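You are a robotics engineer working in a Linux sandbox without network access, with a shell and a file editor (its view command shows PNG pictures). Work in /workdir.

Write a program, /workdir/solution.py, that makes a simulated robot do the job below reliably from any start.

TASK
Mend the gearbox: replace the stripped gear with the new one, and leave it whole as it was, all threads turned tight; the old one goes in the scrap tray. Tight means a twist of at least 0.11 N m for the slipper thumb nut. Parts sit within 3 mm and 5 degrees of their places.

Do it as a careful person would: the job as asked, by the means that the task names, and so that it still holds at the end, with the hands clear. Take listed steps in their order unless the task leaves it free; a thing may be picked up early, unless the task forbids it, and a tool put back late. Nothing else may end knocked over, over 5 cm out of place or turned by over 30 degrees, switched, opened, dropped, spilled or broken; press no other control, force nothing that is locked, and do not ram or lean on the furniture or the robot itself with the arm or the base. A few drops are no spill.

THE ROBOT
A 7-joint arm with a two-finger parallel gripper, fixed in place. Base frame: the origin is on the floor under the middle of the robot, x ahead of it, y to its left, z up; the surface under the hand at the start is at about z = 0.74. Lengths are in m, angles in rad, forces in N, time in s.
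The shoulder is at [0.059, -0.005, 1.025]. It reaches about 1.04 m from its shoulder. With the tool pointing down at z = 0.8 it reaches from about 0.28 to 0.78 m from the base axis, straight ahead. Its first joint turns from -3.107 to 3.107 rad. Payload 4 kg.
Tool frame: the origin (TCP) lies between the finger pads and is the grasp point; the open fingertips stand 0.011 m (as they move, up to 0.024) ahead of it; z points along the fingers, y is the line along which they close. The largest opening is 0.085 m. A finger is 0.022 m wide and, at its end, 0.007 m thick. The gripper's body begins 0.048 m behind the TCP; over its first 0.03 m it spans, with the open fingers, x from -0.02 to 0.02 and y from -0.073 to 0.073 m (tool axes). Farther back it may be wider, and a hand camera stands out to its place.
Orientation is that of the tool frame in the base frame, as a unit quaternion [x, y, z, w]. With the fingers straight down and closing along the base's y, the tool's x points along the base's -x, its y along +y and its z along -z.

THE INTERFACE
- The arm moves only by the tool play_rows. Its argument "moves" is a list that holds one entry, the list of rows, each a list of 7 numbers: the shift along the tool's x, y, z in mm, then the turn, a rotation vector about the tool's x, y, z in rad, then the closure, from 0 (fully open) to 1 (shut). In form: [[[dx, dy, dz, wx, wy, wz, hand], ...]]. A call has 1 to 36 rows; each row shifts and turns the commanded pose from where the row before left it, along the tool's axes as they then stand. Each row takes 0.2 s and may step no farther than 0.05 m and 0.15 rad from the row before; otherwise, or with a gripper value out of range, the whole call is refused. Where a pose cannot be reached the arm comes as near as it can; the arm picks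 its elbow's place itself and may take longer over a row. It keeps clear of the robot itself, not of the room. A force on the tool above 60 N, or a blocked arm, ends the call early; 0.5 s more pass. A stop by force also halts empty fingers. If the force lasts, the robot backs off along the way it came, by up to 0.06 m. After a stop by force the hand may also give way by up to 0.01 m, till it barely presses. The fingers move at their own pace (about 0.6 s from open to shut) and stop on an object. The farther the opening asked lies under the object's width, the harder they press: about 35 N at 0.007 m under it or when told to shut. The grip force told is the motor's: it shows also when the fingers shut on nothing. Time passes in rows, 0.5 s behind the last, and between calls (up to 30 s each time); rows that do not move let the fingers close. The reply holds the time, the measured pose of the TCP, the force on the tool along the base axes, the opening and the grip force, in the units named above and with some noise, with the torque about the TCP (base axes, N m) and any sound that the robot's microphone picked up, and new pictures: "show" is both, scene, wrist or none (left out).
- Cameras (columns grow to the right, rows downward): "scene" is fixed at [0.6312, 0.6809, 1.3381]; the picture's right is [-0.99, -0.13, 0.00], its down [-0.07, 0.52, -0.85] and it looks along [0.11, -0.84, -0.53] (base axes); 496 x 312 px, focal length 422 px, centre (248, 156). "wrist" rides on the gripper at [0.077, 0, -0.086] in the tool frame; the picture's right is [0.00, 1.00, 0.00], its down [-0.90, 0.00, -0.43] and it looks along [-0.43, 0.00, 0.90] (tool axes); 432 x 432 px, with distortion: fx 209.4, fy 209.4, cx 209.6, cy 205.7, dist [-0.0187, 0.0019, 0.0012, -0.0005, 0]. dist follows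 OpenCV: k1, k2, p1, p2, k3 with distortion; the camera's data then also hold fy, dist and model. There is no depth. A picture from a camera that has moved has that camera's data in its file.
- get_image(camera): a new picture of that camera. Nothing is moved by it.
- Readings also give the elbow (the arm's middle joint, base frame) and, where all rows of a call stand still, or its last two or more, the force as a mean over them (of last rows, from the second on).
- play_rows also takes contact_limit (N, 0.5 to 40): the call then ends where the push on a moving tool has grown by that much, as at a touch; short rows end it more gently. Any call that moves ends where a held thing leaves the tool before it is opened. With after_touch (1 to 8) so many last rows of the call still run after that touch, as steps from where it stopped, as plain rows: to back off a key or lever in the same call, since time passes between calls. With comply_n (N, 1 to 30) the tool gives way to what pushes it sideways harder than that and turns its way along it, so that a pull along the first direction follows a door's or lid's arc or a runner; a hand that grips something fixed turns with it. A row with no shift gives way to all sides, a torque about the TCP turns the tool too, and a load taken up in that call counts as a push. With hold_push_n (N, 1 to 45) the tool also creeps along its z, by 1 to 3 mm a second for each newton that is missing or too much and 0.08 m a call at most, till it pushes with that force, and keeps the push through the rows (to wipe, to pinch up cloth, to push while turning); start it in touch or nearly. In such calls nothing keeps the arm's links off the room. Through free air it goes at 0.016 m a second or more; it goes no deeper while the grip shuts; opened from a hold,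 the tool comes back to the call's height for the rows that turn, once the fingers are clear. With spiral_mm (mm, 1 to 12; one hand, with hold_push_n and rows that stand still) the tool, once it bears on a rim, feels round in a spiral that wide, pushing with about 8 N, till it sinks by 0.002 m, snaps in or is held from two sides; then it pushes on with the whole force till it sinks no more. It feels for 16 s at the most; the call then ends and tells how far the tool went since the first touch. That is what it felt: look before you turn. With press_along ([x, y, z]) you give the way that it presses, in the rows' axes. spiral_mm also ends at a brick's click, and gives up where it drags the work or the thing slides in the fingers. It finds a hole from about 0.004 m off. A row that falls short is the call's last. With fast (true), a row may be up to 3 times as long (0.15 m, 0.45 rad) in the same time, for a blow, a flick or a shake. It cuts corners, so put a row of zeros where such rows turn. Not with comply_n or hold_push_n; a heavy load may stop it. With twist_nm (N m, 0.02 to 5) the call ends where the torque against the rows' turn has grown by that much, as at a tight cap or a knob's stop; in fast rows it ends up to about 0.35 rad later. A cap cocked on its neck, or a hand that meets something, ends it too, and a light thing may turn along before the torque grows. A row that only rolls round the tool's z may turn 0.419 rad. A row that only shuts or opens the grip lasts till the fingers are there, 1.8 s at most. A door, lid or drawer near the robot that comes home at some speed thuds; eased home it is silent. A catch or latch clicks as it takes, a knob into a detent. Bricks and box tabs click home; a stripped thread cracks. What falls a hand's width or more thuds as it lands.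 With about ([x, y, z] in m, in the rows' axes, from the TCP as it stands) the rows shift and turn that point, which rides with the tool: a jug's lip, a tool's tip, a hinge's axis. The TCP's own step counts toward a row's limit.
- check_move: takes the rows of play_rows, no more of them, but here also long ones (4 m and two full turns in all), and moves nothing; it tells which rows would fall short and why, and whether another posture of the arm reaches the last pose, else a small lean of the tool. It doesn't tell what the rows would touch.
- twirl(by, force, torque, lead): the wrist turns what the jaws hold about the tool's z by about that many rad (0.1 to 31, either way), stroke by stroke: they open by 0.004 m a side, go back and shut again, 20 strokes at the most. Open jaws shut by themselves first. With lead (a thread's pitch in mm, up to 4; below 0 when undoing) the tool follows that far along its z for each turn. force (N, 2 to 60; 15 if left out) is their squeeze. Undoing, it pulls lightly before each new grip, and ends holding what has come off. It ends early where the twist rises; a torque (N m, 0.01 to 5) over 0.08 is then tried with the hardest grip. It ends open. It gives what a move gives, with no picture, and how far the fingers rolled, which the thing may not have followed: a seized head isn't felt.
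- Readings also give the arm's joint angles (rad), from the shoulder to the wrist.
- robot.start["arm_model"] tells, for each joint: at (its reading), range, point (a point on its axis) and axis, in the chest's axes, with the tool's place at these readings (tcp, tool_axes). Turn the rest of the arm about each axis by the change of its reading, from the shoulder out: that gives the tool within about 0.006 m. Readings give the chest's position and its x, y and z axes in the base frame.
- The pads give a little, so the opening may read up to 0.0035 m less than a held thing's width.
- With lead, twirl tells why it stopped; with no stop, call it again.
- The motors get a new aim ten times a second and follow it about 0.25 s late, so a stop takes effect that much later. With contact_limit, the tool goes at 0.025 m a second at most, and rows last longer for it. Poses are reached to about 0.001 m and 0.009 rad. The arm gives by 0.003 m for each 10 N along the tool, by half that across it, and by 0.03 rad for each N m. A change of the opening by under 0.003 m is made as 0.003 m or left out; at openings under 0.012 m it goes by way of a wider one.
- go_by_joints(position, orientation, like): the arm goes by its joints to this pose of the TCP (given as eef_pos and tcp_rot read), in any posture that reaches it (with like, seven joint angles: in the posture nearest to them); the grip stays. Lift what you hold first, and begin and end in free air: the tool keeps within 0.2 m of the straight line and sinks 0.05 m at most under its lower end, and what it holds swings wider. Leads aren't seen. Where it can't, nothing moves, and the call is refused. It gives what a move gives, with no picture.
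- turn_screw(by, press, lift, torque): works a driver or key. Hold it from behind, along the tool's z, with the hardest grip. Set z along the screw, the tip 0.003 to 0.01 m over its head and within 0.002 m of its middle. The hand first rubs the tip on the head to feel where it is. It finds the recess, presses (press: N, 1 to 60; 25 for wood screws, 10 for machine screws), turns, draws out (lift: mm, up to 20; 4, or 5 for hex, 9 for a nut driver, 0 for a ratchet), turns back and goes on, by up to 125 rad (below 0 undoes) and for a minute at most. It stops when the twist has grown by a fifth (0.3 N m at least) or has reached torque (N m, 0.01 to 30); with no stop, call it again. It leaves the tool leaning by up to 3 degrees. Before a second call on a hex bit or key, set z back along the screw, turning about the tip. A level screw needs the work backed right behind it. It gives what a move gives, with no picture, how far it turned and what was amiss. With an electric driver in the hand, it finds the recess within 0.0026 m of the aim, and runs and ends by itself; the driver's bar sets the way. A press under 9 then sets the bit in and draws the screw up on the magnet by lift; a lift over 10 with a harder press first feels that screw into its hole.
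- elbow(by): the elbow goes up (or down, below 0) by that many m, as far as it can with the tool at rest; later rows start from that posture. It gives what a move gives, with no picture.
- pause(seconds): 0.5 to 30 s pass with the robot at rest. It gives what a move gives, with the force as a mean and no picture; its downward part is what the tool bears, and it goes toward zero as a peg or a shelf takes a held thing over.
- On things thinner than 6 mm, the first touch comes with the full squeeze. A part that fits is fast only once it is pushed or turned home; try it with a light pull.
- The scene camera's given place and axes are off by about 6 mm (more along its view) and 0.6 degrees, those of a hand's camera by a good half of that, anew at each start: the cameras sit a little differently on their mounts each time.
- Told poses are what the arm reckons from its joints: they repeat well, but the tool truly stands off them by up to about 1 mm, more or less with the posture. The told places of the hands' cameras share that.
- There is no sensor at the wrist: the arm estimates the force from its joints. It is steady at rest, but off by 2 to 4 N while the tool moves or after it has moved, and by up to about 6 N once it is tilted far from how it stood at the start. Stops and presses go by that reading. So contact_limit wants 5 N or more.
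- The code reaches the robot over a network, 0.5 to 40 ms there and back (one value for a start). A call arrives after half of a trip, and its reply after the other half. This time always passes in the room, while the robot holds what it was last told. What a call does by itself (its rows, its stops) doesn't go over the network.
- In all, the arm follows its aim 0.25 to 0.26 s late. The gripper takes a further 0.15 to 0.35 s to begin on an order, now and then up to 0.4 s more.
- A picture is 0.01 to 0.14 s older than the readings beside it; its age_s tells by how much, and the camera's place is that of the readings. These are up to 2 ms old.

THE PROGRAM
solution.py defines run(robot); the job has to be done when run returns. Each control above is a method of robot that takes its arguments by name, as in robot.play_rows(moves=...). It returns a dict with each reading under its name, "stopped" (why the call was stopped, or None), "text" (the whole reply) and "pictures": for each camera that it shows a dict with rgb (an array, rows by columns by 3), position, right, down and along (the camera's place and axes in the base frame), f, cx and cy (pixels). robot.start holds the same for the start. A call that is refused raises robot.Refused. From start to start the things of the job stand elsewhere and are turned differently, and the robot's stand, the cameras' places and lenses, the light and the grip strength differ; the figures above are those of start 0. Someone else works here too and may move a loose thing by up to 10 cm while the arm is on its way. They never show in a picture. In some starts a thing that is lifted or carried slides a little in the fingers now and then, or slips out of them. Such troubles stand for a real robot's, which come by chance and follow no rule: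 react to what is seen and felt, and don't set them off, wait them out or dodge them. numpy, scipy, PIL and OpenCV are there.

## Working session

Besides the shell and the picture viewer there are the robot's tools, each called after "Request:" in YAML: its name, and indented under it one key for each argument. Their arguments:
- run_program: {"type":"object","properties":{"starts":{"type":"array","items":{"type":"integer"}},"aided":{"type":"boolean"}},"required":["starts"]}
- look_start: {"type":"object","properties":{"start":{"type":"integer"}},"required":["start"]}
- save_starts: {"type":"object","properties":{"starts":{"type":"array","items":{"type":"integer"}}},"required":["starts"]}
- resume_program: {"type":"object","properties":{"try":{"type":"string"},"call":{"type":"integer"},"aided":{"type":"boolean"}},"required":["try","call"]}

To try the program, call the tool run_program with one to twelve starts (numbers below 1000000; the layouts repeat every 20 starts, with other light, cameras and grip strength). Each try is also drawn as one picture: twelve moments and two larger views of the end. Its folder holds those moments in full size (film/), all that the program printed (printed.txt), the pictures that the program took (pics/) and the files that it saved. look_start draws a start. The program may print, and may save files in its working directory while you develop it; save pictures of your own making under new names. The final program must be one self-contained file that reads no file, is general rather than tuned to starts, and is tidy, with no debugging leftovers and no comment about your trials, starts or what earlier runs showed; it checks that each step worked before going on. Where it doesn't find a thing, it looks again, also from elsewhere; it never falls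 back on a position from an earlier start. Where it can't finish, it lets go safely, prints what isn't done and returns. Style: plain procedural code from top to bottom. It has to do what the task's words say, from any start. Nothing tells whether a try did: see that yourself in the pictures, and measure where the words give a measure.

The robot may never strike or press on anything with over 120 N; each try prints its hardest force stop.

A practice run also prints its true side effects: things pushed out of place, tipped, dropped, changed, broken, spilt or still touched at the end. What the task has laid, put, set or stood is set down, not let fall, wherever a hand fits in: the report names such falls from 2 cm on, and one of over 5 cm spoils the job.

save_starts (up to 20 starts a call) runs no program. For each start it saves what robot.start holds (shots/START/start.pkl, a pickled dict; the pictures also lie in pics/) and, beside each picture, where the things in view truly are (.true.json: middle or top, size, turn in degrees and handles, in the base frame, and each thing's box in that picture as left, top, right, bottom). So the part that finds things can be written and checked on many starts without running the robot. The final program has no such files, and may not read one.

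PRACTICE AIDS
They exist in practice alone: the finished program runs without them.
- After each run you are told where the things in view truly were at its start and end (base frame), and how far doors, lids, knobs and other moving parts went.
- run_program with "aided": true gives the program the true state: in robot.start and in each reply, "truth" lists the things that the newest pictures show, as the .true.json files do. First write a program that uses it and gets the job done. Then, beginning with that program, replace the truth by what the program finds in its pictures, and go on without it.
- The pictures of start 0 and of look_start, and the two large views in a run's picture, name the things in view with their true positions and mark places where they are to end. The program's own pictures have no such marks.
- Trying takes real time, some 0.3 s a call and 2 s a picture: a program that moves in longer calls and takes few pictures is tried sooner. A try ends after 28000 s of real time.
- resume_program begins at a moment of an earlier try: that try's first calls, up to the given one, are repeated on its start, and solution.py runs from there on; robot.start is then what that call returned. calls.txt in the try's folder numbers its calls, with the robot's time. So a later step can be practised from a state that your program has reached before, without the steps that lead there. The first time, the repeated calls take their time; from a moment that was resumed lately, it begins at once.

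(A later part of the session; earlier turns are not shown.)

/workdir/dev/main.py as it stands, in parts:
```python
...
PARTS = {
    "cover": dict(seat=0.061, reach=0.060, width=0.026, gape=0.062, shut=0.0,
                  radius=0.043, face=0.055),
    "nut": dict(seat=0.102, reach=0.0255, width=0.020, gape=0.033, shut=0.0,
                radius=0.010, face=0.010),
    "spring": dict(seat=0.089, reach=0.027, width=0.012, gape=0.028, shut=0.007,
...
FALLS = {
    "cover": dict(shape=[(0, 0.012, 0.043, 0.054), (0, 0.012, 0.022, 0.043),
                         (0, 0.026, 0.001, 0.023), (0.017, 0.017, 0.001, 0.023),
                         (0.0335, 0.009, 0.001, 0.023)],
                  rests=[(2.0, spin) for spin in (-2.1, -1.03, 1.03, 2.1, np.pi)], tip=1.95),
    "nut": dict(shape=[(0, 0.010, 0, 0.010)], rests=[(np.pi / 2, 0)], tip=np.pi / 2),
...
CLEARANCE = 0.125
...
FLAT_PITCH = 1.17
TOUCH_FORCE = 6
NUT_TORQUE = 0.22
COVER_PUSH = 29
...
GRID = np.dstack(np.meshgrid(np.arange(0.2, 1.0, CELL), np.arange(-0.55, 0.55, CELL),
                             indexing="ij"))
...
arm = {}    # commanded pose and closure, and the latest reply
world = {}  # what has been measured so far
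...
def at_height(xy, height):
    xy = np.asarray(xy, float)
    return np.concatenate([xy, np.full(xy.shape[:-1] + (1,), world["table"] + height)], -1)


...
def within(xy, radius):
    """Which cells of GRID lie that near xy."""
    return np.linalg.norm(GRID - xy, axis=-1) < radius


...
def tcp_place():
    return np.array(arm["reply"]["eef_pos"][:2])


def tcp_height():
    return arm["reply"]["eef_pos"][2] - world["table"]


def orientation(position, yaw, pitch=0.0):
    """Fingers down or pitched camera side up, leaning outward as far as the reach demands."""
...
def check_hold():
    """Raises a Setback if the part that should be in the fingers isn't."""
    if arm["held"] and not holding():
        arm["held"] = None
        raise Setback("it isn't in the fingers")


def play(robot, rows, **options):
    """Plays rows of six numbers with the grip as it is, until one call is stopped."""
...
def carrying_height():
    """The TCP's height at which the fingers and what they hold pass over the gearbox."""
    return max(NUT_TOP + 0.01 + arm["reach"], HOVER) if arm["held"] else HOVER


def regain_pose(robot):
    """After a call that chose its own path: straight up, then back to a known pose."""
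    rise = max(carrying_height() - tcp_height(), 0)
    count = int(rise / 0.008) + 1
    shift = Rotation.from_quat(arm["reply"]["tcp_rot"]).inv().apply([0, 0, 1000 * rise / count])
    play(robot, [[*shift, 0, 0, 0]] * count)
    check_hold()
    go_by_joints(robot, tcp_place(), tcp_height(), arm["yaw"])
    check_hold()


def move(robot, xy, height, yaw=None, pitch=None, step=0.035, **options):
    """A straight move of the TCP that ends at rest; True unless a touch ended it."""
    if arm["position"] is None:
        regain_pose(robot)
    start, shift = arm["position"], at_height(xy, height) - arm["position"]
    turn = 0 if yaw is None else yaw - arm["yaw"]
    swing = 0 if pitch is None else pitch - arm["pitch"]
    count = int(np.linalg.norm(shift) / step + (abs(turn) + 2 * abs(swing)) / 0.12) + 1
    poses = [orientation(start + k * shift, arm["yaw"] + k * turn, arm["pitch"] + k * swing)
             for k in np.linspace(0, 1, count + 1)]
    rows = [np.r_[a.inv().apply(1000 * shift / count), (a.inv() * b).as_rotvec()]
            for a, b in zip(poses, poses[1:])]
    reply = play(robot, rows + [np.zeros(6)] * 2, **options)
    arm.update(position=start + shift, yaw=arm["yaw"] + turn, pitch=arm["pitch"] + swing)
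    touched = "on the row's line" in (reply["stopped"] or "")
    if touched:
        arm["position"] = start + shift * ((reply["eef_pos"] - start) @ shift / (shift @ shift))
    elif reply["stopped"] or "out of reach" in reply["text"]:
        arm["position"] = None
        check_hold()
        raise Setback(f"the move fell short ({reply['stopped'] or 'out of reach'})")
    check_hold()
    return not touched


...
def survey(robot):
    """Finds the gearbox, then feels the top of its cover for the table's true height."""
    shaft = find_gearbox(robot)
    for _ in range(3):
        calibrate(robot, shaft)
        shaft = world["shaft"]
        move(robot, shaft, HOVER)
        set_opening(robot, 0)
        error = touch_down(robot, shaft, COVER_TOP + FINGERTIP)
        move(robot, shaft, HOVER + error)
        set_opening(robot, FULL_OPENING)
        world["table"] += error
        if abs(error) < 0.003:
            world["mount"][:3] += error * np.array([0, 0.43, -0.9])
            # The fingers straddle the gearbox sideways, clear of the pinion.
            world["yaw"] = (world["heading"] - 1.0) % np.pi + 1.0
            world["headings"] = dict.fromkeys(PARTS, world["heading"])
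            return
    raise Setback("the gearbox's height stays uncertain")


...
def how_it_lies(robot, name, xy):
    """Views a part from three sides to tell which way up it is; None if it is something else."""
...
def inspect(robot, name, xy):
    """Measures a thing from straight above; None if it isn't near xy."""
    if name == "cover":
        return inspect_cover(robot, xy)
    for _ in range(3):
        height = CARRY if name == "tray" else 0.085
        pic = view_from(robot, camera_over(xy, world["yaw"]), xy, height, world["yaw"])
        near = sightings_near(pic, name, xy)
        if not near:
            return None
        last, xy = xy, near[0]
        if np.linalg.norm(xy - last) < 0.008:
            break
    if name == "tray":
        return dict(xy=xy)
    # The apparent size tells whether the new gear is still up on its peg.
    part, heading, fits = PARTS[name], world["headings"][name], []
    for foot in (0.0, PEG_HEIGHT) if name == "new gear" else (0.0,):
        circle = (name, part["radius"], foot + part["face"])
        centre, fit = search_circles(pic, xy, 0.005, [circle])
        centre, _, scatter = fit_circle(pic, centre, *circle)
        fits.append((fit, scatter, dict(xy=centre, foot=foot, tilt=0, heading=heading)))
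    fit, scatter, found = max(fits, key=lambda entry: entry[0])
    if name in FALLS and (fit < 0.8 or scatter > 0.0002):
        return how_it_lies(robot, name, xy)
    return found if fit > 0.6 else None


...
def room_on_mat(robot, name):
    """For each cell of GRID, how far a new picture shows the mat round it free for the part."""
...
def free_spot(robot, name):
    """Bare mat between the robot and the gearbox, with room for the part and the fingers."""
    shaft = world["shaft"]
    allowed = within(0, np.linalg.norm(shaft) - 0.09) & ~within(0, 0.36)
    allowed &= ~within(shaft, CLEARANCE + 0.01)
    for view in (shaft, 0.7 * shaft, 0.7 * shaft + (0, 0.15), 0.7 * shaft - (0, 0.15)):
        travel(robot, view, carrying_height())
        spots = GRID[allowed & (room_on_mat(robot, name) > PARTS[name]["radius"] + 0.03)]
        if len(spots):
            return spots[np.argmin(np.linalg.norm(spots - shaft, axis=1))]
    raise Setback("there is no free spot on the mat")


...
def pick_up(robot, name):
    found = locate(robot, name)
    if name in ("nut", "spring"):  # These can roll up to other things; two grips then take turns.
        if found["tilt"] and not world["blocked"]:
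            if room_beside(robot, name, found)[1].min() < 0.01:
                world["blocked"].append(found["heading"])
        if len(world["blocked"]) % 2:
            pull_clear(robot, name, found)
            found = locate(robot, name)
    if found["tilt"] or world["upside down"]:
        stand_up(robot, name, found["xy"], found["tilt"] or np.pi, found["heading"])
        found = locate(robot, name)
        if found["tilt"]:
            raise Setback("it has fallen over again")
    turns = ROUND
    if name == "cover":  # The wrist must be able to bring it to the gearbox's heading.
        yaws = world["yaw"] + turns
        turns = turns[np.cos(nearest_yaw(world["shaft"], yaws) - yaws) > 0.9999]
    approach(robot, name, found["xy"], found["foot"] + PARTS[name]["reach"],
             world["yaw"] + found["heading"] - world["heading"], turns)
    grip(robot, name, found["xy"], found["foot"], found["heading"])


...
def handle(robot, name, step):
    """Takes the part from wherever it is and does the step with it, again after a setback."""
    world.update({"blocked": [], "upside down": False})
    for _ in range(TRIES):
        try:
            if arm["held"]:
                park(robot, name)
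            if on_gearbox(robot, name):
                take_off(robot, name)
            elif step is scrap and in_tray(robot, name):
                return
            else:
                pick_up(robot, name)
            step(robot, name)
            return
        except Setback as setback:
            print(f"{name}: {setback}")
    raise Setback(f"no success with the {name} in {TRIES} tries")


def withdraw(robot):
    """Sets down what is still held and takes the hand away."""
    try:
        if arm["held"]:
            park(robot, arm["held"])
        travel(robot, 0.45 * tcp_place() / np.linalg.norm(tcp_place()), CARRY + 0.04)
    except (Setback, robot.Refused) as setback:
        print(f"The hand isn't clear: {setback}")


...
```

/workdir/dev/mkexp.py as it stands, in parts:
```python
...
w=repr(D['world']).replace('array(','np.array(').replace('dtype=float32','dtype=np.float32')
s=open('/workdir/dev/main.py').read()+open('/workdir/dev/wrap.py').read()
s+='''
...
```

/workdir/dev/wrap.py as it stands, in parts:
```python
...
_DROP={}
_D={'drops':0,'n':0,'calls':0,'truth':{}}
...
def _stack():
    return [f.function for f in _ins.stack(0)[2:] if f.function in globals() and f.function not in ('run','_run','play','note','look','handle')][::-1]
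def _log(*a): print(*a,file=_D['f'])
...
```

```bash
cd /workdir; python - <<'E'
p='dev/main.py'; s=open(p).read()
def rep(a,b):
    global s
    assert s.count(a)==1,(a,s.count(a)); s=s.replace(a,b)
rep('''    go_by_joints(robot, tcp_place(), tcp_height(), arm["yaw"])
    check_hold()
''','''    try:
        go_by_joints(robot, tcp_place(), tcp_height(), arm["yaw"])
    except robot.Refused:  # Rows can turn the hand upright too, though less exactly.
        position, now = at_height(tcp_place(), tcp_height()), arm["reply"]["tcp_rot"]
        turn = (Rotation.from_quat(now).inv() * orientation(position, arm["yaw"])).as_rotvec()
        play(robot, [[0, 0, 0, *turn / 25]] * 25)
        arm.update(position=position, pitch=0.0)
    check_hold()
''')
rep('''        fits.append((fit, scatter, dict(xy=centre, foot=foot, tilt=0, heading=heading)))
    fit, scatter, found = max(fits, key=lambda entry: entry[0])
    if name in FALLS and (fit < 0.8 or scatter > 0.0002):
        return how_it_lies(robot, name, xy)
    return found if fit > 0.6 else None
''','''        fits.append(dict(xy=centre, foot=foot, tilt=0, heading=heading, fit=fit, scatter=scatter))
    found = max(fits, key=lambda pose: pose["fit"])
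    if name in FALLS and (found["fit"] < CLEAN_CIRCLE or found["scatter"] > 0.0002):
        return how_it_lies(robot, name, xy)
    return found if found["fit"] > 0.6 else None
''')
rep('''TOUCH_FORCE = 6
''','''CLEAN_CIRCLE = 0.8
TOUCH_FORCE = 6
''')
rep('''        if found["tilt"] and not world["blocked"]:''','''        if found["fit"] < CLEAN_CIRCLE and not world["blocked"]:''')
rep('''        except Setback as setback:
            print(f"{name}: {setback}")''','''        except (Setback, robot.Refused) as setback:
            print(f"{name}: {setback}")''')
open(p,'w').write(s)
E
cat > dev/x9.py <<'E'
_DROP.update({'cover':.006,'nut':.025,'spring':.025,'plate':.015,'old gear':.0,'new gear':.005,'max':2,'seed':11,'vertical':.3})
_gbj=go_by_joints
def go_by_joints(robot,*a):
    if 'regain_pose' in _stack() and _D['rng'].random()<(.7 if arm['pitch'] else .15):
        _D['ref']=_D.get('ref',0)+1; _log('   REFUSED',arm['pitch'],arm['reply']['joint angles']); raise robot.Refused('injected')
    _gbj(robot,*a)
E
cat dev/main.py dev/wrap.py dev/x9.py > solution.py; python -c "import ast;ast.parse(open('solution.py').read())"; awk 'length>100' dev/main.py
```

```text
(no output)
```

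Request:
run_program:
  starts: [183,184,188,189,192,193,194,195,196,197,198,199]
  aided: true

```text
start 183: the program ran to its end; ended at 908 s after 350 calls; force stops 0; side effects: none; picture: runs/037_start183/film.png
truly, at the start (base frame, m): new gear middle [0.725, 0.105, 0.761], turned -90.0 degrees; slipper plate middle [0.74, -0.05, 0.823], turned -90.0 degrees; slipper thumb nut middle [0.74, -0.05, 0.847], turned -90.0 degrees; gear cover middle [0.74, -0.058, 0.828], turned -90.0 degrees; stripped gear middle [0.74, -0.05, 0.815], turned -90.0 degrees; scrap tray top [0.73, -0.235, 0.744], turned -90.0 degrees
truly, at the end (base frame, m): new gear middle [0.74, -0.05, 0.815], turned -90.0 degrees; slipper plate middle [0.74, -0.05, 0.823], turned -89.0 degrees; slipper thumb nut middle [0.74, -0.05, 0.847], turned 97.0 degrees; gear cover middle [0.74, -0.058, 0.828], turned -90.0 degrees; stripped gear middle [0.731, -0.235, 0.747], turned -90.0 degrees; scrap tray top [0.73, -0.235, 0.744], turned -90.0 degrees; scrap tray middle [0.73, -0.235, 0.754], turned -90.0 degrees
DROP 50 cover park [ -1.  -1. 181.] [([0.0, -8.0, 90.0], 0)]
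cover: it isn't in the fingers
DROP 113 spring park [-103.  -87.  149.] [([-103.0, -89.0, 6.0], 0)]
spring: it isn't in the fingers
The gearbox is mended.

start 184: the program ran to its end; ended at 967 s after 366 calls; force stops 0; side effects: none; picture: runs/037_start184/film.png
truly, at the start (base frame, m): new gear middle [0.725, 0.155, 0.761], turned -90.0 degrees; slipper plate middle [0.74, 0.0, 0.823], turned -90.0 degrees; slipper thumb nut middle [0.74, 0.0, 0.847], turned -90.0 degrees; gear cover middle [0.74, -0.008, 0.828], turned -90.0 degrees; stripped gear middle [0.74, 0.0, 0.815], turned -90.0 degrees; scrap tray top [0.73, -0.185, 0.744], turned -90.0 degrees
truly, at the end (base frame, m): new gear middle [0.74, 0.0, 0.815], turned -90.0 degrees; slipper plate middle [0.74, 0.0, 0.823], turned -90.0 degrees; slipper thumb nut middle [0.74, 0.0, 0.847], turned 100.0 degrees; gear cover middle [0.74, -0.008, 0.828], turned -91.0 degrees; stripped gear middle [0.728, -0.184, 0.747], turned -90.0 degrees; scrap tray top [0.73, -0.185, 0.744], turned -90.0 degrees; scrap tray middle [0.73, -0.185, 0.754], turned -90.0 degrees
DROP 100 spring park [-97.  94. 149.] [([-82.0, 80.0, 6.0], 0)]
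spring: it isn't in the fingers
spring: the fingers didn't get hold of it
DROP 150 spring park [-90. -47. 148.] [([-79.0, -43.0, 6.0], 0)]
spring: it isn't in the fingers
The gearbox is mended.

start 188: the program ran to its end; ended at 1500 s after 857 calls; force stops 0; side effects: none; picture: runs/037_start188/film.png
truly, at the start (base frame, m): new gear middle [0.725, 0.205, 0.761], turned -90.0 degrees; slipper plate middle [0.74, 0.05, 0.823], turned -90.0 degrees; slipper thumb nut middle [0.74, 0.05, 0.847], turned -90.0 degrees; gear cover middle [0.74, 0.042, 0.828], turned -90.0 degrees; stripped gear middle [0.74, 0.05, 0.815], turned -90.0 degrees; scrap tray top [0.635, 0.083, 0.744], turned -84.0 degrees; scrap tray middle [0.635, 0.083, 0.754], turned -84.0 degrees
truly, at the end (base frame, m): new gear middle [0.725, 0.205, 0.761], turned -90.0 degrees; slipper plate middle [0.74, 0.05, 0.823], turned -90.0 degrees; slipper thumb nut middle [0.655, 0.111, 0.749], turned 132.0 degrees; gear cover middle [0.588, -0.057, 0.767], turned -90.0 degrees; stripped gear middle [0.74, 0.05, 0.815], turned -90.0 degrees; scrap tray top [0.635, 0.083, 0.744], turned -84.0 degrees; scrap tray middle [0.635, 0.083, 0.754], turned -84.0 degrees
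DROP 79 nut park [-74.  -6. 151.] [([-85.0, 61.0, 9.0], 0)]
nut: it isn't in the fingers
nut: the nut wasn't found
nut: the nut wasn't found
nut: the nut wasn't found
nut: the nut wasn't found
nut: the nut wasn't found
nut: the nut wasn't found
nut: the nut wasn't found
Stopped: no success with the nut in 8 tries. Not done: park the nut, park the spring, park the plate, scrap the old gear, put on the new gear, put on the plate, put on the spring, put on the nut, put on the cover

start 189: the program ran to its end; ended at 1034 s after 404 calls; force stops 0; side effects: none; picture: runs/037_start189/film.png
truly, at the start (base frame, m): new gear middle [0.725, 0.105, 0.761], turned -90.0 degrees; slipper plate middle [0.74, -0.05, 0.823], turned -90.0 degrees; slipper thumb nut middle [0.74, -0.05, 0.847], turned -90.0 degrees; gear cover middle [0.74, -0.058, 0.828], turned -90.0 degrees; stripped gear middle [0.74, -0.05, 0.815], turned -90.0 degrees; scrap tray top [0.73, -0.235, 0.744], turned -90.0 degrees; scrap tray middle [0.73, -0.235, 0.754], turned -90.0 degrees
truly, at the end (base frame, m): new gear middle [0.74, -0.05, 0.815], turned -91.0 degrees; slipper plate middle [0.74, -0.05, 0.823], turned -114.0 degrees; slipper thumb nut middle [0.74, -0.05, 0.847], turned 96.0 degrees; gear cover middle [0.74, -0.058, 0.828], turned -89.0 degrees; stripped gear middle [0.732, -0.235, 0.747], turned -127.0 degrees; scrap tray top [0.73, -0.235, 0.744], turned -90.0 degrees; scrap tray middle [0.73, -0.235, 0.754], turned -90.0 degrees
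nut: it isn't between the fingers
DROP 113 spring park [-82.  82. 149.] [([-201.0, 45.0, 6.0], 90)]
spring: it isn't in the fingers
DROP 183 spring park [-111.   20.  150.] [([-228.0, 50.0, 6.0], 180)]
spring: it isn't in the fingers
The gearbox is mended.

start 192: the program ran to its end; ended at 910 s after 334 calls; force stops 0; side effects: none; picture: runs/037_start192/film.png
truly, at the start (base frame, m): new gear middle [0.675, 0.155, 0.761], turned -90.0 degrees; slipper plate middle [0.69, 0.0, 0.823], turned -90.0 degrees; slipper thumb nut middle [0.69, 0.0, 0.847], turned -90.0 degrees; gear cover middle [0.69, -0.008, 0.828], turned -90.0 degrees; stripped gear middle [0.69, 0.0, 0.815], turned -90.0 degrees; scrap tray top [0.68, -0.185, 0.744], turned -90.0 degrees; scrap tray middle [0.68, -0.185, 0.754], turned -90.0 degrees
truly, at the end (base frame, m): new gear middle [0.69, 0.0, 0.815], turned -90.0 degrees; slipper plate middle [0.69, 0.0, 0.823], turned -89.0 degrees; slipper spring middle [0.69, -0.001, 0.835], turned -90.0 degrees; slipper thumb nut middle [0.69, 0.0, 0.847], turned 96.0 degrees; gear cover middle [0.69, -0.008, 0.828], turned -91.0 degrees; stripped gear middle [0.681, -0.186, 0.747], turned -90.0 degrees; scrap tray top [0.68, -0.185, 0.744], turned -90.0 degrees; scrap tray middle [0.68, -0.185, 0.754], turned -90.0 degrees
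DROP 197 plate put_on [-88.  70. 149.] [([-114.0, 91.0, 5.0], 0)]
plate: it isn't in the fingers
The gearbox is mended.

start 193: the program ran to its end; ended at 1105 s after 440 calls; force stops 0; side effects: none; picture: runs/037_start193/film.png
truly, at the start (base frame, m): new gear middle [0.575, 0.205, 0.761], turned -90.0 degrees; slipper plate middle [0.59, 0.05, 0.823], turned -90.0 degrees; slipper thumb nut middle [0.59, 0.05, 0.847], turned -90.0 degrees; gear cover middle [0.59, 0.042, 0.828], turned -90.0 degrees; stripped gear middle [0.59, 0.05, 0.815], turned -90.0 degrees; scrap tray top [0.58, -0.135, 0.744], turned -90.0 degrees; scrap tray middle [0.58, -0.135, 0.754], turned -90.0 degrees; leaflet middle [0.789, -0.069, 0.873], turned -97.0 degrees
truly, at the end (base frame, m): new gear middle [0.59, 0.05, 0.815], turned -90.0 degrees; slipper plate middle [0.59, 0.05, 0.823], turned -91.0 degrees; slipper spring middle [0.589, 0.05, 0.835], turned -91.0 degrees; slipper thumb nut middle [0.59, 0.05, 0.847], turned -35.0 degrees; gear cover middle [0.59, 0.042, 0.828], turned -90.0 degrees; stripped gear middle [0.579, -0.135, 0.747], turned -90.0 degrees; scrap tray top [0.58, -0.135, 0.744], turned -90.0 degrees; scrap tray middle [0.58, -0.135, 0.754], turned -90.0 degrees; leaflet middle [0.789, -0.069, 0.873], turned -97.0 degrees
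DROP 87 nut park [-112.   76.  150.] [([-76.0, 42.0, 5.0], 0)]
nut: it isn't in the fingers
DROP 118 nut park [-49. -75. 150.] [([-89.0, -36.0, 10.0], 90)]
nut: it isn't in the fingers
nut: the fingers can't get round it
The gearbox is mended.

start 194: the program ran to its end; ended at 945 s after 343 calls; force stops 0; side effects: none; picture: runs/037_start194/film.png
truly, at the start (base frame, m): new gear middle [0.675, 0.205, 0.761], turned -90.0 degrees; slipper plate middle [0.69, 0.05, 0.823], turned -90.0 degrees; slipper thumb nut middle [0.69, 0.05, 0.847], turned -90.0 degrees; gear cover middle [0.69, 0.042, 0.828], turned -90.0 degrees; stripped gear middle [0.69, 0.05, 0.815], turned -90.0 degrees; scrap tray top [0.776, 0.179, 0.744], turned 100.0 degrees
truly, at the end (base frame, m): new gear middle [0.69, 0.05, 0.815], turned -149.0 degrees; slipper plate middle [0.69, 0.05, 0.823], turned -89.0 degrees; slipper spring middle [0.689, 0.05, 0.835], turned -90.0 degrees; slipper thumb nut middle [0.69, 0.05, 0.847], turned 98.0 degrees; gear cover middle [0.69, 0.042, 0.828], turned -89.0 degrees; stripped gear middle [0.776, 0.179, 0.747], turned -90.0 degrees; scrap tray top [0.776, 0.179, 0.744], turned 100.0 degrees; scrap tray middle [0.776, 0.179, 0.754], turned 100.0 degrees
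DROP 97 spring park [-160.  -41.   82.] [([-160.0, -42.0, 6.0], 0)]
spring: it isn't in the fingers
DROP 121 spring park [-36. -10. 150.] [([-76.0, -19.0, 6.0], 0)]
spring: it isn't in the fingers
The gearbox is mended.

start 195: the program ran to its end; ended at 1102 s after 446 calls; force stops 0; side effects: none; picture: runs/037_start195/film.png
truly, at the start (base frame, m): new gear middle [0.675, 0.205, 0.761], turned -90.0 degrees; slipper plate middle [0.69, 0.05, 0.823], turned -90.0 degrees; slipper thumb nut middle [0.69, 0.05, 0.847], turned -90.0 degrees; gear cover middle [0.69, 0.042, 0.828], turned -90.0 degrees; stripped gear middle [0.69, 0.05, 0.815], turned -90.0 degrees; scrap tray top [0.68, -0.135, 0.744], turned -90.0 degrees; scrap tray middle [0.68, -0.135, 0.754], turned -90.0 degrees
truly, at the end (base frame, m): new gear middle [0.69, 0.05, 0.815], turned -90.0 degrees; slipper plate middle [0.69, 0.05, 0.823], turned -90.0 degrees; slipper spring middle [0.689, 0.05, 0.835], turned -90.0 degrees; slipper thumb nut middle [0.69, 0.05, 0.847], turned -53.0 degrees; gear cover middle [0.69, 0.042, 0.828], turned -89.0 degrees; stripped gear middle [0.68, -0.134, 0.747], turned -90.0 degrees; scrap tray top [0.68, -0.135, 0.744], turned -90.0 degrees; scrap tray middle [0.68, -0.135, 0.754], turned -90.0 degrees
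DROP 83 nut park [-57. -52. 150.] [([-68.0, 2.0, 5.0], 0)]
nut: it isn't in the fingers
DROP 112 nut park [-55. -51. 150.] [([-189.0, -37.0, 5.0], 180)]
nut: it isn't in the fingers
nut: it slides over the thread, so it is upside down
The gearbox is mended.

start 196: the program ran to its end; ended at 1227 s after 508 calls; force stops 0; side effects: none; picture: runs/037_start196/film.png
truly, at the start (base frame, m): new gear middle [0.725, 0.155, 0.761], turned -90.0 degrees; slipper plate middle [0.74, 0.0, 0.823], turned -90.0 degrees; slipper thumb nut middle [0.74, 0.0, 0.847], turned -90.0 degrees; gear cover middle [0.74, -0.008, 0.828], turned -90.0 degrees; stripped gear middle [0.74, 0.0, 0.815], turned -90.0 degrees; scrap tray top [0.73, -0.185, 0.744], turned -90.0 degrees
truly, at the end (base frame, m): new gear middle [0.74, 0.0, 0.815], turned -90.0 degrees; slipper plate middle [0.74, 0.0, 0.823], turned -90.0 degrees; slipper thumb nut middle [0.74, 0.0, 0.847], turned 97.0 degrees; gear cover middle [0.74, -0.008, 0.828], turned -90.0 degrees; stripped gear middle [0.73, -0.186, 0.747], turned -90.0 degrees; scrap tray top [0.73, -0.185, 0.744], turned -90.0 degrees; scrap tray middle [0.73, -0.185, 0.754], turned -90.0 degrees
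DROP 100 spring park [-50. -53. 150.] [([-96.0, -3.0, 6.0], 90)]
spring: it isn't in the fingers
spring: the fingers can't get round it
spring: the fingers didn't get hold of it
DROP 221 spring park [-59.   9. 149.] [([-124.0, 29.0, 6.0], 90)]
spring: it isn't in the fingers
The gearbox is mended.

start 197: the program ran to its end; ended at 1038 s after 412 calls; force stops 0; side effects: none; picture: runs/037_start197/film.png
truly, at the start (base frame, m): new gear middle [0.675, 0.205, 0.761], turned -90.0 degrees; slipper plate middle [0.69, 0.05, 0.823], turned -90.0 degrees; slipper thumb nut middle [0.69, 0.05, 0.847], turned -90.0 degrees; gear cover middle [0.69, 0.042, 0.828], turned -90.0 degrees; stripped gear middle [0.69, 0.05, 0.815], turned -90.0 degrees; scrap tray top [0.68, -0.135, 0.744], turned -90.0 degrees
truly, at the end (base frame, m): new gear middle [0.69, 0.05, 0.815], turned -90.0 degrees; slipper plate middle [0.69, 0.05, 0.823], turned -90.0 degrees; slipper spring middle [0.689, 0.051, 0.835], turned 139.0 degrees; slipper thumb nut middle [0.69, 0.05, 0.847], turned 84.0 degrees; gear cover middle [0.69, 0.042, 0.828], turned -90.0 degrees; stripped gear middle [0.68, -0.136, 0.747], turned -90.0 degrees; scrap tray top [0.68, -0.135, 0.744], turned -90.0 degrees; scrap tray middle [0.68, -0.135, 0.754], turned -90.0 degrees
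DROP 116 plate park [ -0.  -0. 151.] [([-0.0, -0.0, 83.0], 0)]
plate: it isn't in the fingers
DROP 226 spring put_on [ -1.  -0. 150.] [([-40.0, -43.0, 12.0], 0)]
spring: it isn't in the fingers
spring: the fingers can't get round it
spring: it doesn't go down to its seat
The gearbox is mended.

start 198: the program ran to its end; ended at 937 s after 352 calls; force stops 0; side effects: none; picture: runs/037_start198/film.png
truly, at the start (base frame, m): new gear middle [0.625, 0.205, 0.761], turned -90.0 degrees; slipper plate middle [0.64, 0.05, 0.823], turned -90.0 degrees; slipper thumb nut middle [0.64, 0.05, 0.847], turned -90.0 degrees; gear cover middle [0.64, 0.042, 0.828], turned -90.0 degrees; stripped gear middle [0.64, 0.05, 0.815], turned -90.0 degrees; scrap tray top [0.63, -0.135, 0.744], turned -90.0 degrees
truly, at the end (base frame, m): new gear middle [0.64, 0.05, 0.815], turned -85.0 degrees; slipper plate middle [0.64, 0.05, 0.823], turned -102.0 degrees; slipper spring middle [0.64, 0.05, 0.835], turned -90.0 degrees; slipper thumb nut middle [0.64, 0.05, 0.847], turned 91.0 degrees; gear cover middle [0.64, 0.042, 0.828], turned -88.0 degrees; stripped gear middle [0.63, -0.134, 0.747], turned -89.0 degrees; scrap tray top [0.63, -0.135, 0.744], turned -90.0 degrees; scrap tray middle [0.63, -0.135, 0.754], turned -90.0 degrees; leaflet middle [0.852, 0.042, 0.873], turned -104.0 degrees
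plate: the fingers didn't get hold of it
DROP 261 nut put_on [-51.  30. 151.] [([-103.0, 60.0, 5.0], 0)]
nut: it isn't in the fingers
The gearbox is mended.

start 199: the program ran to its end; ended at 1142 s after 431 calls; force stops 0; side effects: none; picture: runs/037_start199/film.png
truly, at the start (base frame, m): new gear middle [0.625, 0.055, 0.761], turned -90.0 degrees; slipper plate middle [0.64, -0.1, 0.823], turned -90.0 degrees; slipper thumb nut middle [0.64, -0.1, 0.847], turned -90.0 degrees; gear cover middle [0.64, -0.108, 0.828], turned -90.0 degrees; stripped gear middle [0.64, -0.1, 0.815], turned -90.0 degrees; scrap tray top [0.63, -0.285, 0.744], turned -90.0 degrees; scrap tray middle [0.63, -0.285, 0.754], turned -90.0 degrees
truly, at the end (base frame, m): new gear middle [0.64, -0.1, 0.815], turned -91.0 degrees; slipper plate middle [0.64, -0.1, 0.823], turned 165.0 degrees; slipper spring middle [0.64, -0.1, 0.835], turned -113.0 degrees; slipper thumb nut middle [0.64, -0.1, 0.847], turned -25.0 degrees; gear cover middle [0.64, -0.108, 0.828], turned -91.0 degrees; stripped gear middle [0.631, -0.285, 0.747], turned -90.0 degrees; scrap tray middle [0.63, -0.285, 0.754], turned -90.0 degrees; leaflet middle [0.819, -0.019, 0.873], turned -91.0 degrees
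DROP 79 nut take_off [ -0.  -0. 149.] [([1.0, -0.0, 112.0], 0)]
nut: it isn't in the fingers
DROP 136 plate park [-79.  57. 151.] [([-162.0, 94.0, 6.0], 180)]
plate: it isn't in the fingers
The gearbox is mended.
```

```bash
cd /workdir; awk '/== nut park/{on=1} /== spring park/{on=0} on' runs/037_start189/log.txt | cut -c1-330 | head -40; grep -c REFUSED runs/037_*/log.txt | tr '\n' ' '; grep -h REFUSED runs/037_*/log.txt | awk '$2>0.5' | wc -l
```

```text
== nut park
#58 play_rows on_gearbox>set_opening  t 81.7 p [0.7401, -0.0516, 0.8895] F [-1.5, -2.4, -0.1] Tz -0.04 o 0.0499 g 0.1 
#59 pic 016 wrist on_gearbox_nut ['cover [0.606, -0.055, 0.767] -90.0 0']
    on_gearbox True
#61 play_rows take_off>undo_nut>reach_for_nut>reach_down>set_opening  t 84.0 p [0.7401, -0.0516, 0.8895] F [-1.5, -2.4, -0.1] Tz -0.03 o 0.0328 g 0.1 
#62 play_rows take_off>undo_nut>reach_for_nut>reach_down>lower>move {'contact_limit': 8} t 86.1 p [0.7399, -0.0513, 0.8662] F [-0.7, -0.7, 1.7] Tz 0.17 o 0.0328 g 0.1 
    lower -0.5
#63 twirl take_off>undo_nut>twirl {'by': -13, 'lead': -0.8, 'force': 30} t 146.3 p [0.7394, -0.0502, 0.8684] F [0.1, 0.1, 1.0] Tz 0.14 o 0.0307 g 0.0 ['fingers rolled: -13.003', 'strokes: 5']
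   REFUSED 0.0 [-0.166, 1.086, -0.361, 0.599, 0.325, 1.485, 1.965]
#65 play_rows take_off>undo_nut>reach_for_nut>travel>regain_pose  t 151.9 p [0.7385, -0.0497, 0.8892] F [0.3, -0.5, 1.2] Tz 0.09 o 0.0307 g 0.1 ['out of reach, approached as far as the arm can: row 13 (row 13: joint 7 at its end (1 is at the shoulder); sho']
#67 play_rows take_off>undo_nut>reach_for_nut>reach_down>set_opening  t 154.3 p [0.739, -0.0503, 0.8881] F [-0.4, -0.5, 1.4] Tz 0.15 o 0.0339 g 0.1 
#68 play_rows take_off>undo_nut>reach_for_nut>reach_down>lower>move {'contact_limit': 8} t 156.4 p [0.7397, -0.0509, 0.8672] F [-1.4, -0.5, 1.5] Tz 0.27 o 0.0339 g 0.0 
    lower -1.2
#69 twirl take_off>undo_nut>twirl {'by': -13, 'lead': -0.8, 'force': 30} t 172.8 p [0.7197, -0.0515, 0.8727] F [-1.0, 0.0, 1.1] Tz 0.16 o 0.0 g 20.2 ['fingers rolled: 0.0', 'strokes: 0', 'stopped: the grip shut on nothing']
   !! #69 take_off it isn't between the fingers [0.7197, -0.0515, 0.8727] 0.0 20.2 the grip shut on nothing []
#70 play_rows on_gearbox>travel>regain_pose  t 173.5 p [0.7195, -0.0516, 0.883] F [-1.9, 0.1, 0.9] Tz 0.01 o 0.0 g 24.6 ['stopped in row 2: the held thing left the tool; the commanded pose is now the measured one']
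#71 go_by_joints on_gearbox>travel>regain_pose>go_by_joints>go_by_joints  t 178.9 p [0.7192, -0.0515, 0.8832] F [-1.1, -0.4, 1.6] Tz -0.04 o 0.0 g 24.1 
#75 play_rows on_gearbox>set_opening  t 183.6 p [0.7397, -0.0503, 0.8895] F [-0.4, -0.9, 0.8] Tz 0.24 o 0.0496 g 0.0 
#76 pic 017 wrist on_gearbox_nut ['plate [0.74, -0.05, 0.823] -114.0 0', 'spring [0.741, -0.05, 0.835] -113.0 0', 'nut [0.74, -0.05, 0.849] -63.0 0', 'old gear [0.74, -0.05, 0.815] -115.0 0']
    on_gearbox True
#78 play_rows take_off>undo_nut>reach_for_nut>reach_down>set_opening  t 185.8 p [0.7397, -0.0503, 0.8895] F [-0.5, -0.9, 0.8] Tz 0.24 o 0.0328 g 0.2 
#79 play_rows take_off>undo_nut>reach_for_nut>reach_down>lower>move {'contact_limit': 8} t 187.9 p [0.7401, -0.0503, 0.8664] F [-2.3, -1.8, 1.1] Tz -0.02 o 0.0328 g 0.0 
    lower -0.3
#80 twirl take_off>undo_nut>twirl {'by': -13, 'lead': -0.8, 'force': 30} t 248.2 p [0.7399, -0.0508, 0.8677] F [-0.3, 0.1, -0.4] Tz 0.08 o 0.0307 g 0.1 ['fingers rolled: -13.003', 'strokes: 5']
#82 go_by_joints take_off>undo_nut>reach_for_nut>travel>regain_pose>go_by_joints>go_by_joints  t 259.7 p [0.7407, -0.0503, 0.8897] F [-0.5, -0.1, 1.6] Tz -0.08 o 0.0307 g 0.0 
#84 play_rows take_off>undo_nut>reach_for_nut>reach_down>set_opening  t 262.1 p [0.7405, -0.0506, 0.8893] F [-0.9, -0.3, 1.6] Tz -0.06 o 0.0339 g 0.1 
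#85 play_rows take_off>undo_nut>reach_for_nut>reach_down>lower>move {'contact_limit': 8} t 264.2 p [0.7397, -0.0501, 0.8682] F [-0.5, -0.8, 1.8] Tz 0.2 o 0.0339 g 0.1 
    lower -0.2
#86 twirl take_off>undo_nut>twirl {'by': -13, 'lead': -0.8, 'force': 30} t 322.1 p [0.7399, -0.0502, 0.8748] F [0.2, -1.0, 0.8] Tz 0.09 o 0.0192 g 29.5 ['fingers rolled: -13.003', 'strokes: 5', 'stopped: it has come off its thread and is still held']
   REFUSED 0.0 [-0.147, 1.082, -0.272, 0.59, 0.237, 1.487, 1.998]
#88 play_rows take_off>move>regain_pose  t 327.0 p [0.7402, -0.0508, 0.889] F [-1.6, 0.6, 1.5] Tz 0.04 o 0.0192 g 29.9 ['out of reach, approached as far as the arm can: row 13 (row 13: joint 7 at its end (1 is at the shoulder); sho']
#91 go_by_joints park>free_spot>travel>regain_pose>go_by_joints>go_by_joints  t 342.4 p [0.7406, -0.0504, 0.8895] F [-0.2, -2.1, 1.8] Tz 0.1 o 0.0192 g 29.4 
#93 pic 018 wrist free_spot-room_on_mat_nut ['nut [0.741, -0.05, 0.871] 136.0 0']
    free_spot [ 635.  -140.5]
    roomiest_yaw 1567.9
#97 play_rows park>set_down>touch_down>move {'contact_limit': 6} t 352.6 p [0.6351, -0.1404, 0.7634] F [-0.1, -1.2, 1.2] Tz 0.24 o 0.0192 g 29.5 ['touch']
    touch_down -1.3
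#98 play_rows park>set_down>release>set_opening  t 353.8 p [0.6351, -0.1404, 0.7633] F [0.3, -1.0, 1.0] Tz 0.22 o 0.0336 g 0.0 
runs/037_start183/log.txt:1 runs/037_start184/log.txt:1 runs/037_start188/log.txt:1 runs/037_start189/log.txt:3 runs/037_start192/log.txt:3 runs/037_start193/log.txt:2 runs/037_start194/log.txt:3 runs/037_start195/log.txt:3 runs/037_start196/log.txt:2 runs/037_start197/log.txt:3 runs/037_start198/log.txt:3 runs/037_start199/log.txt:1 5
```

```bash
cd /workdir; python - <<'E'
p='dev/main.py'; s=open(p).read()
def rep(a,b):
    global s
    assert s.count(a)==1,(a,s.count(a)); s=s.replace(a,b)
i=s.index('    except robot.Refused:  # Rows can turn'); j=s.index('    check_hold()\n\n\ndef move(')
s=s[:i]+'''    except robot.Refused:  # With the hand upright and drawn back, the way is simpler.
        play(robot, [[0, 0, -2, 0, -arm["pitch"] / 12, 0]] * 12 + [np.zeros(6)] * 2)
        arm["pitch"] = 0.0
        go_by_joints(robot, tcp_place(), tcp_height(), arm["yaw"])
'''+s[j:]
rep('''    rise = max(carrying_height() - tcp_height(), 0)
''','''    arm["position"] = None
    rise = max(carrying_height() - tcp_height(), 0)
''')
rep('''    shaft = world["shaft"]
    allowed = within(0, np.linalg.norm(shaft) - 0.09) & ~within(0, 0.36)
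    allowed &= ~within(shaft, CLEARANCE + 0.01)
''','''    shaft, to_tray = world["shaft"], world["places"]["tray"] - world["shaft"]
    way = np.linalg.norm(GRID - shaft, axis=-1)
    over_tray = (GRID - shaft) @ to_tray > 0.7 * way * np.linalg.norm(to_tray)
    allowed = within(0, np.linalg.norm(shaft) - 0.09) & ~within(0, 0.36) & (way > CLEARANCE + 0.01)
''')
rep('''        spots = GRID[allowed & (room_on_mat(robot, name) > PARTS[name]["radius"] + 0.03)]
        if len(spots):
            return spots[np.argmin(np.linalg.norm(spots - shaft, axis=1))]
''','''        free = allowed & (room_on_mat(robot, name) > PARTS[name]["radius"] + 0.03)
        if free.any():
            return GRID[free][np.argmin((way + 0.2 * over_tray)[free])]
''')
rep('''"""Bare mat between the robot and the gearbox, with room for the part and the fingers."""''','''"""Bare mat before the gearbox with room for part and fingers, if possible not past the tray."""''')
open(p,'w').write(s)
E
sed -i 's/"""Bare mat before the gearbox with room for part and fingers, if possible not past the tray."""/"""Bare mat before the gearbox with room for the part, if it can be not beyond the tray."""/' dev/main.py
sed -i 's/"""Bare mat before the gearbox with room for the part, if it can be not beyond the tray."""/"""Bare mat before the gearbox with room for the part; ways over the tray count as longer."""/' dev/main.py
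sed -i "s/'seed':11/'seed':12/; s/(.7 if arm\['pitch'\] else .15)/(.8 if arm['pitch'] else .2)/" dev/x9.py
cat dev/main.py dev/wrap.py dev/x9.py > solution.py; python -c "import ast;ast.parse(open('solution.py').read())"; awk 'length>100' dev/main.py
```

```text
(no output)
```

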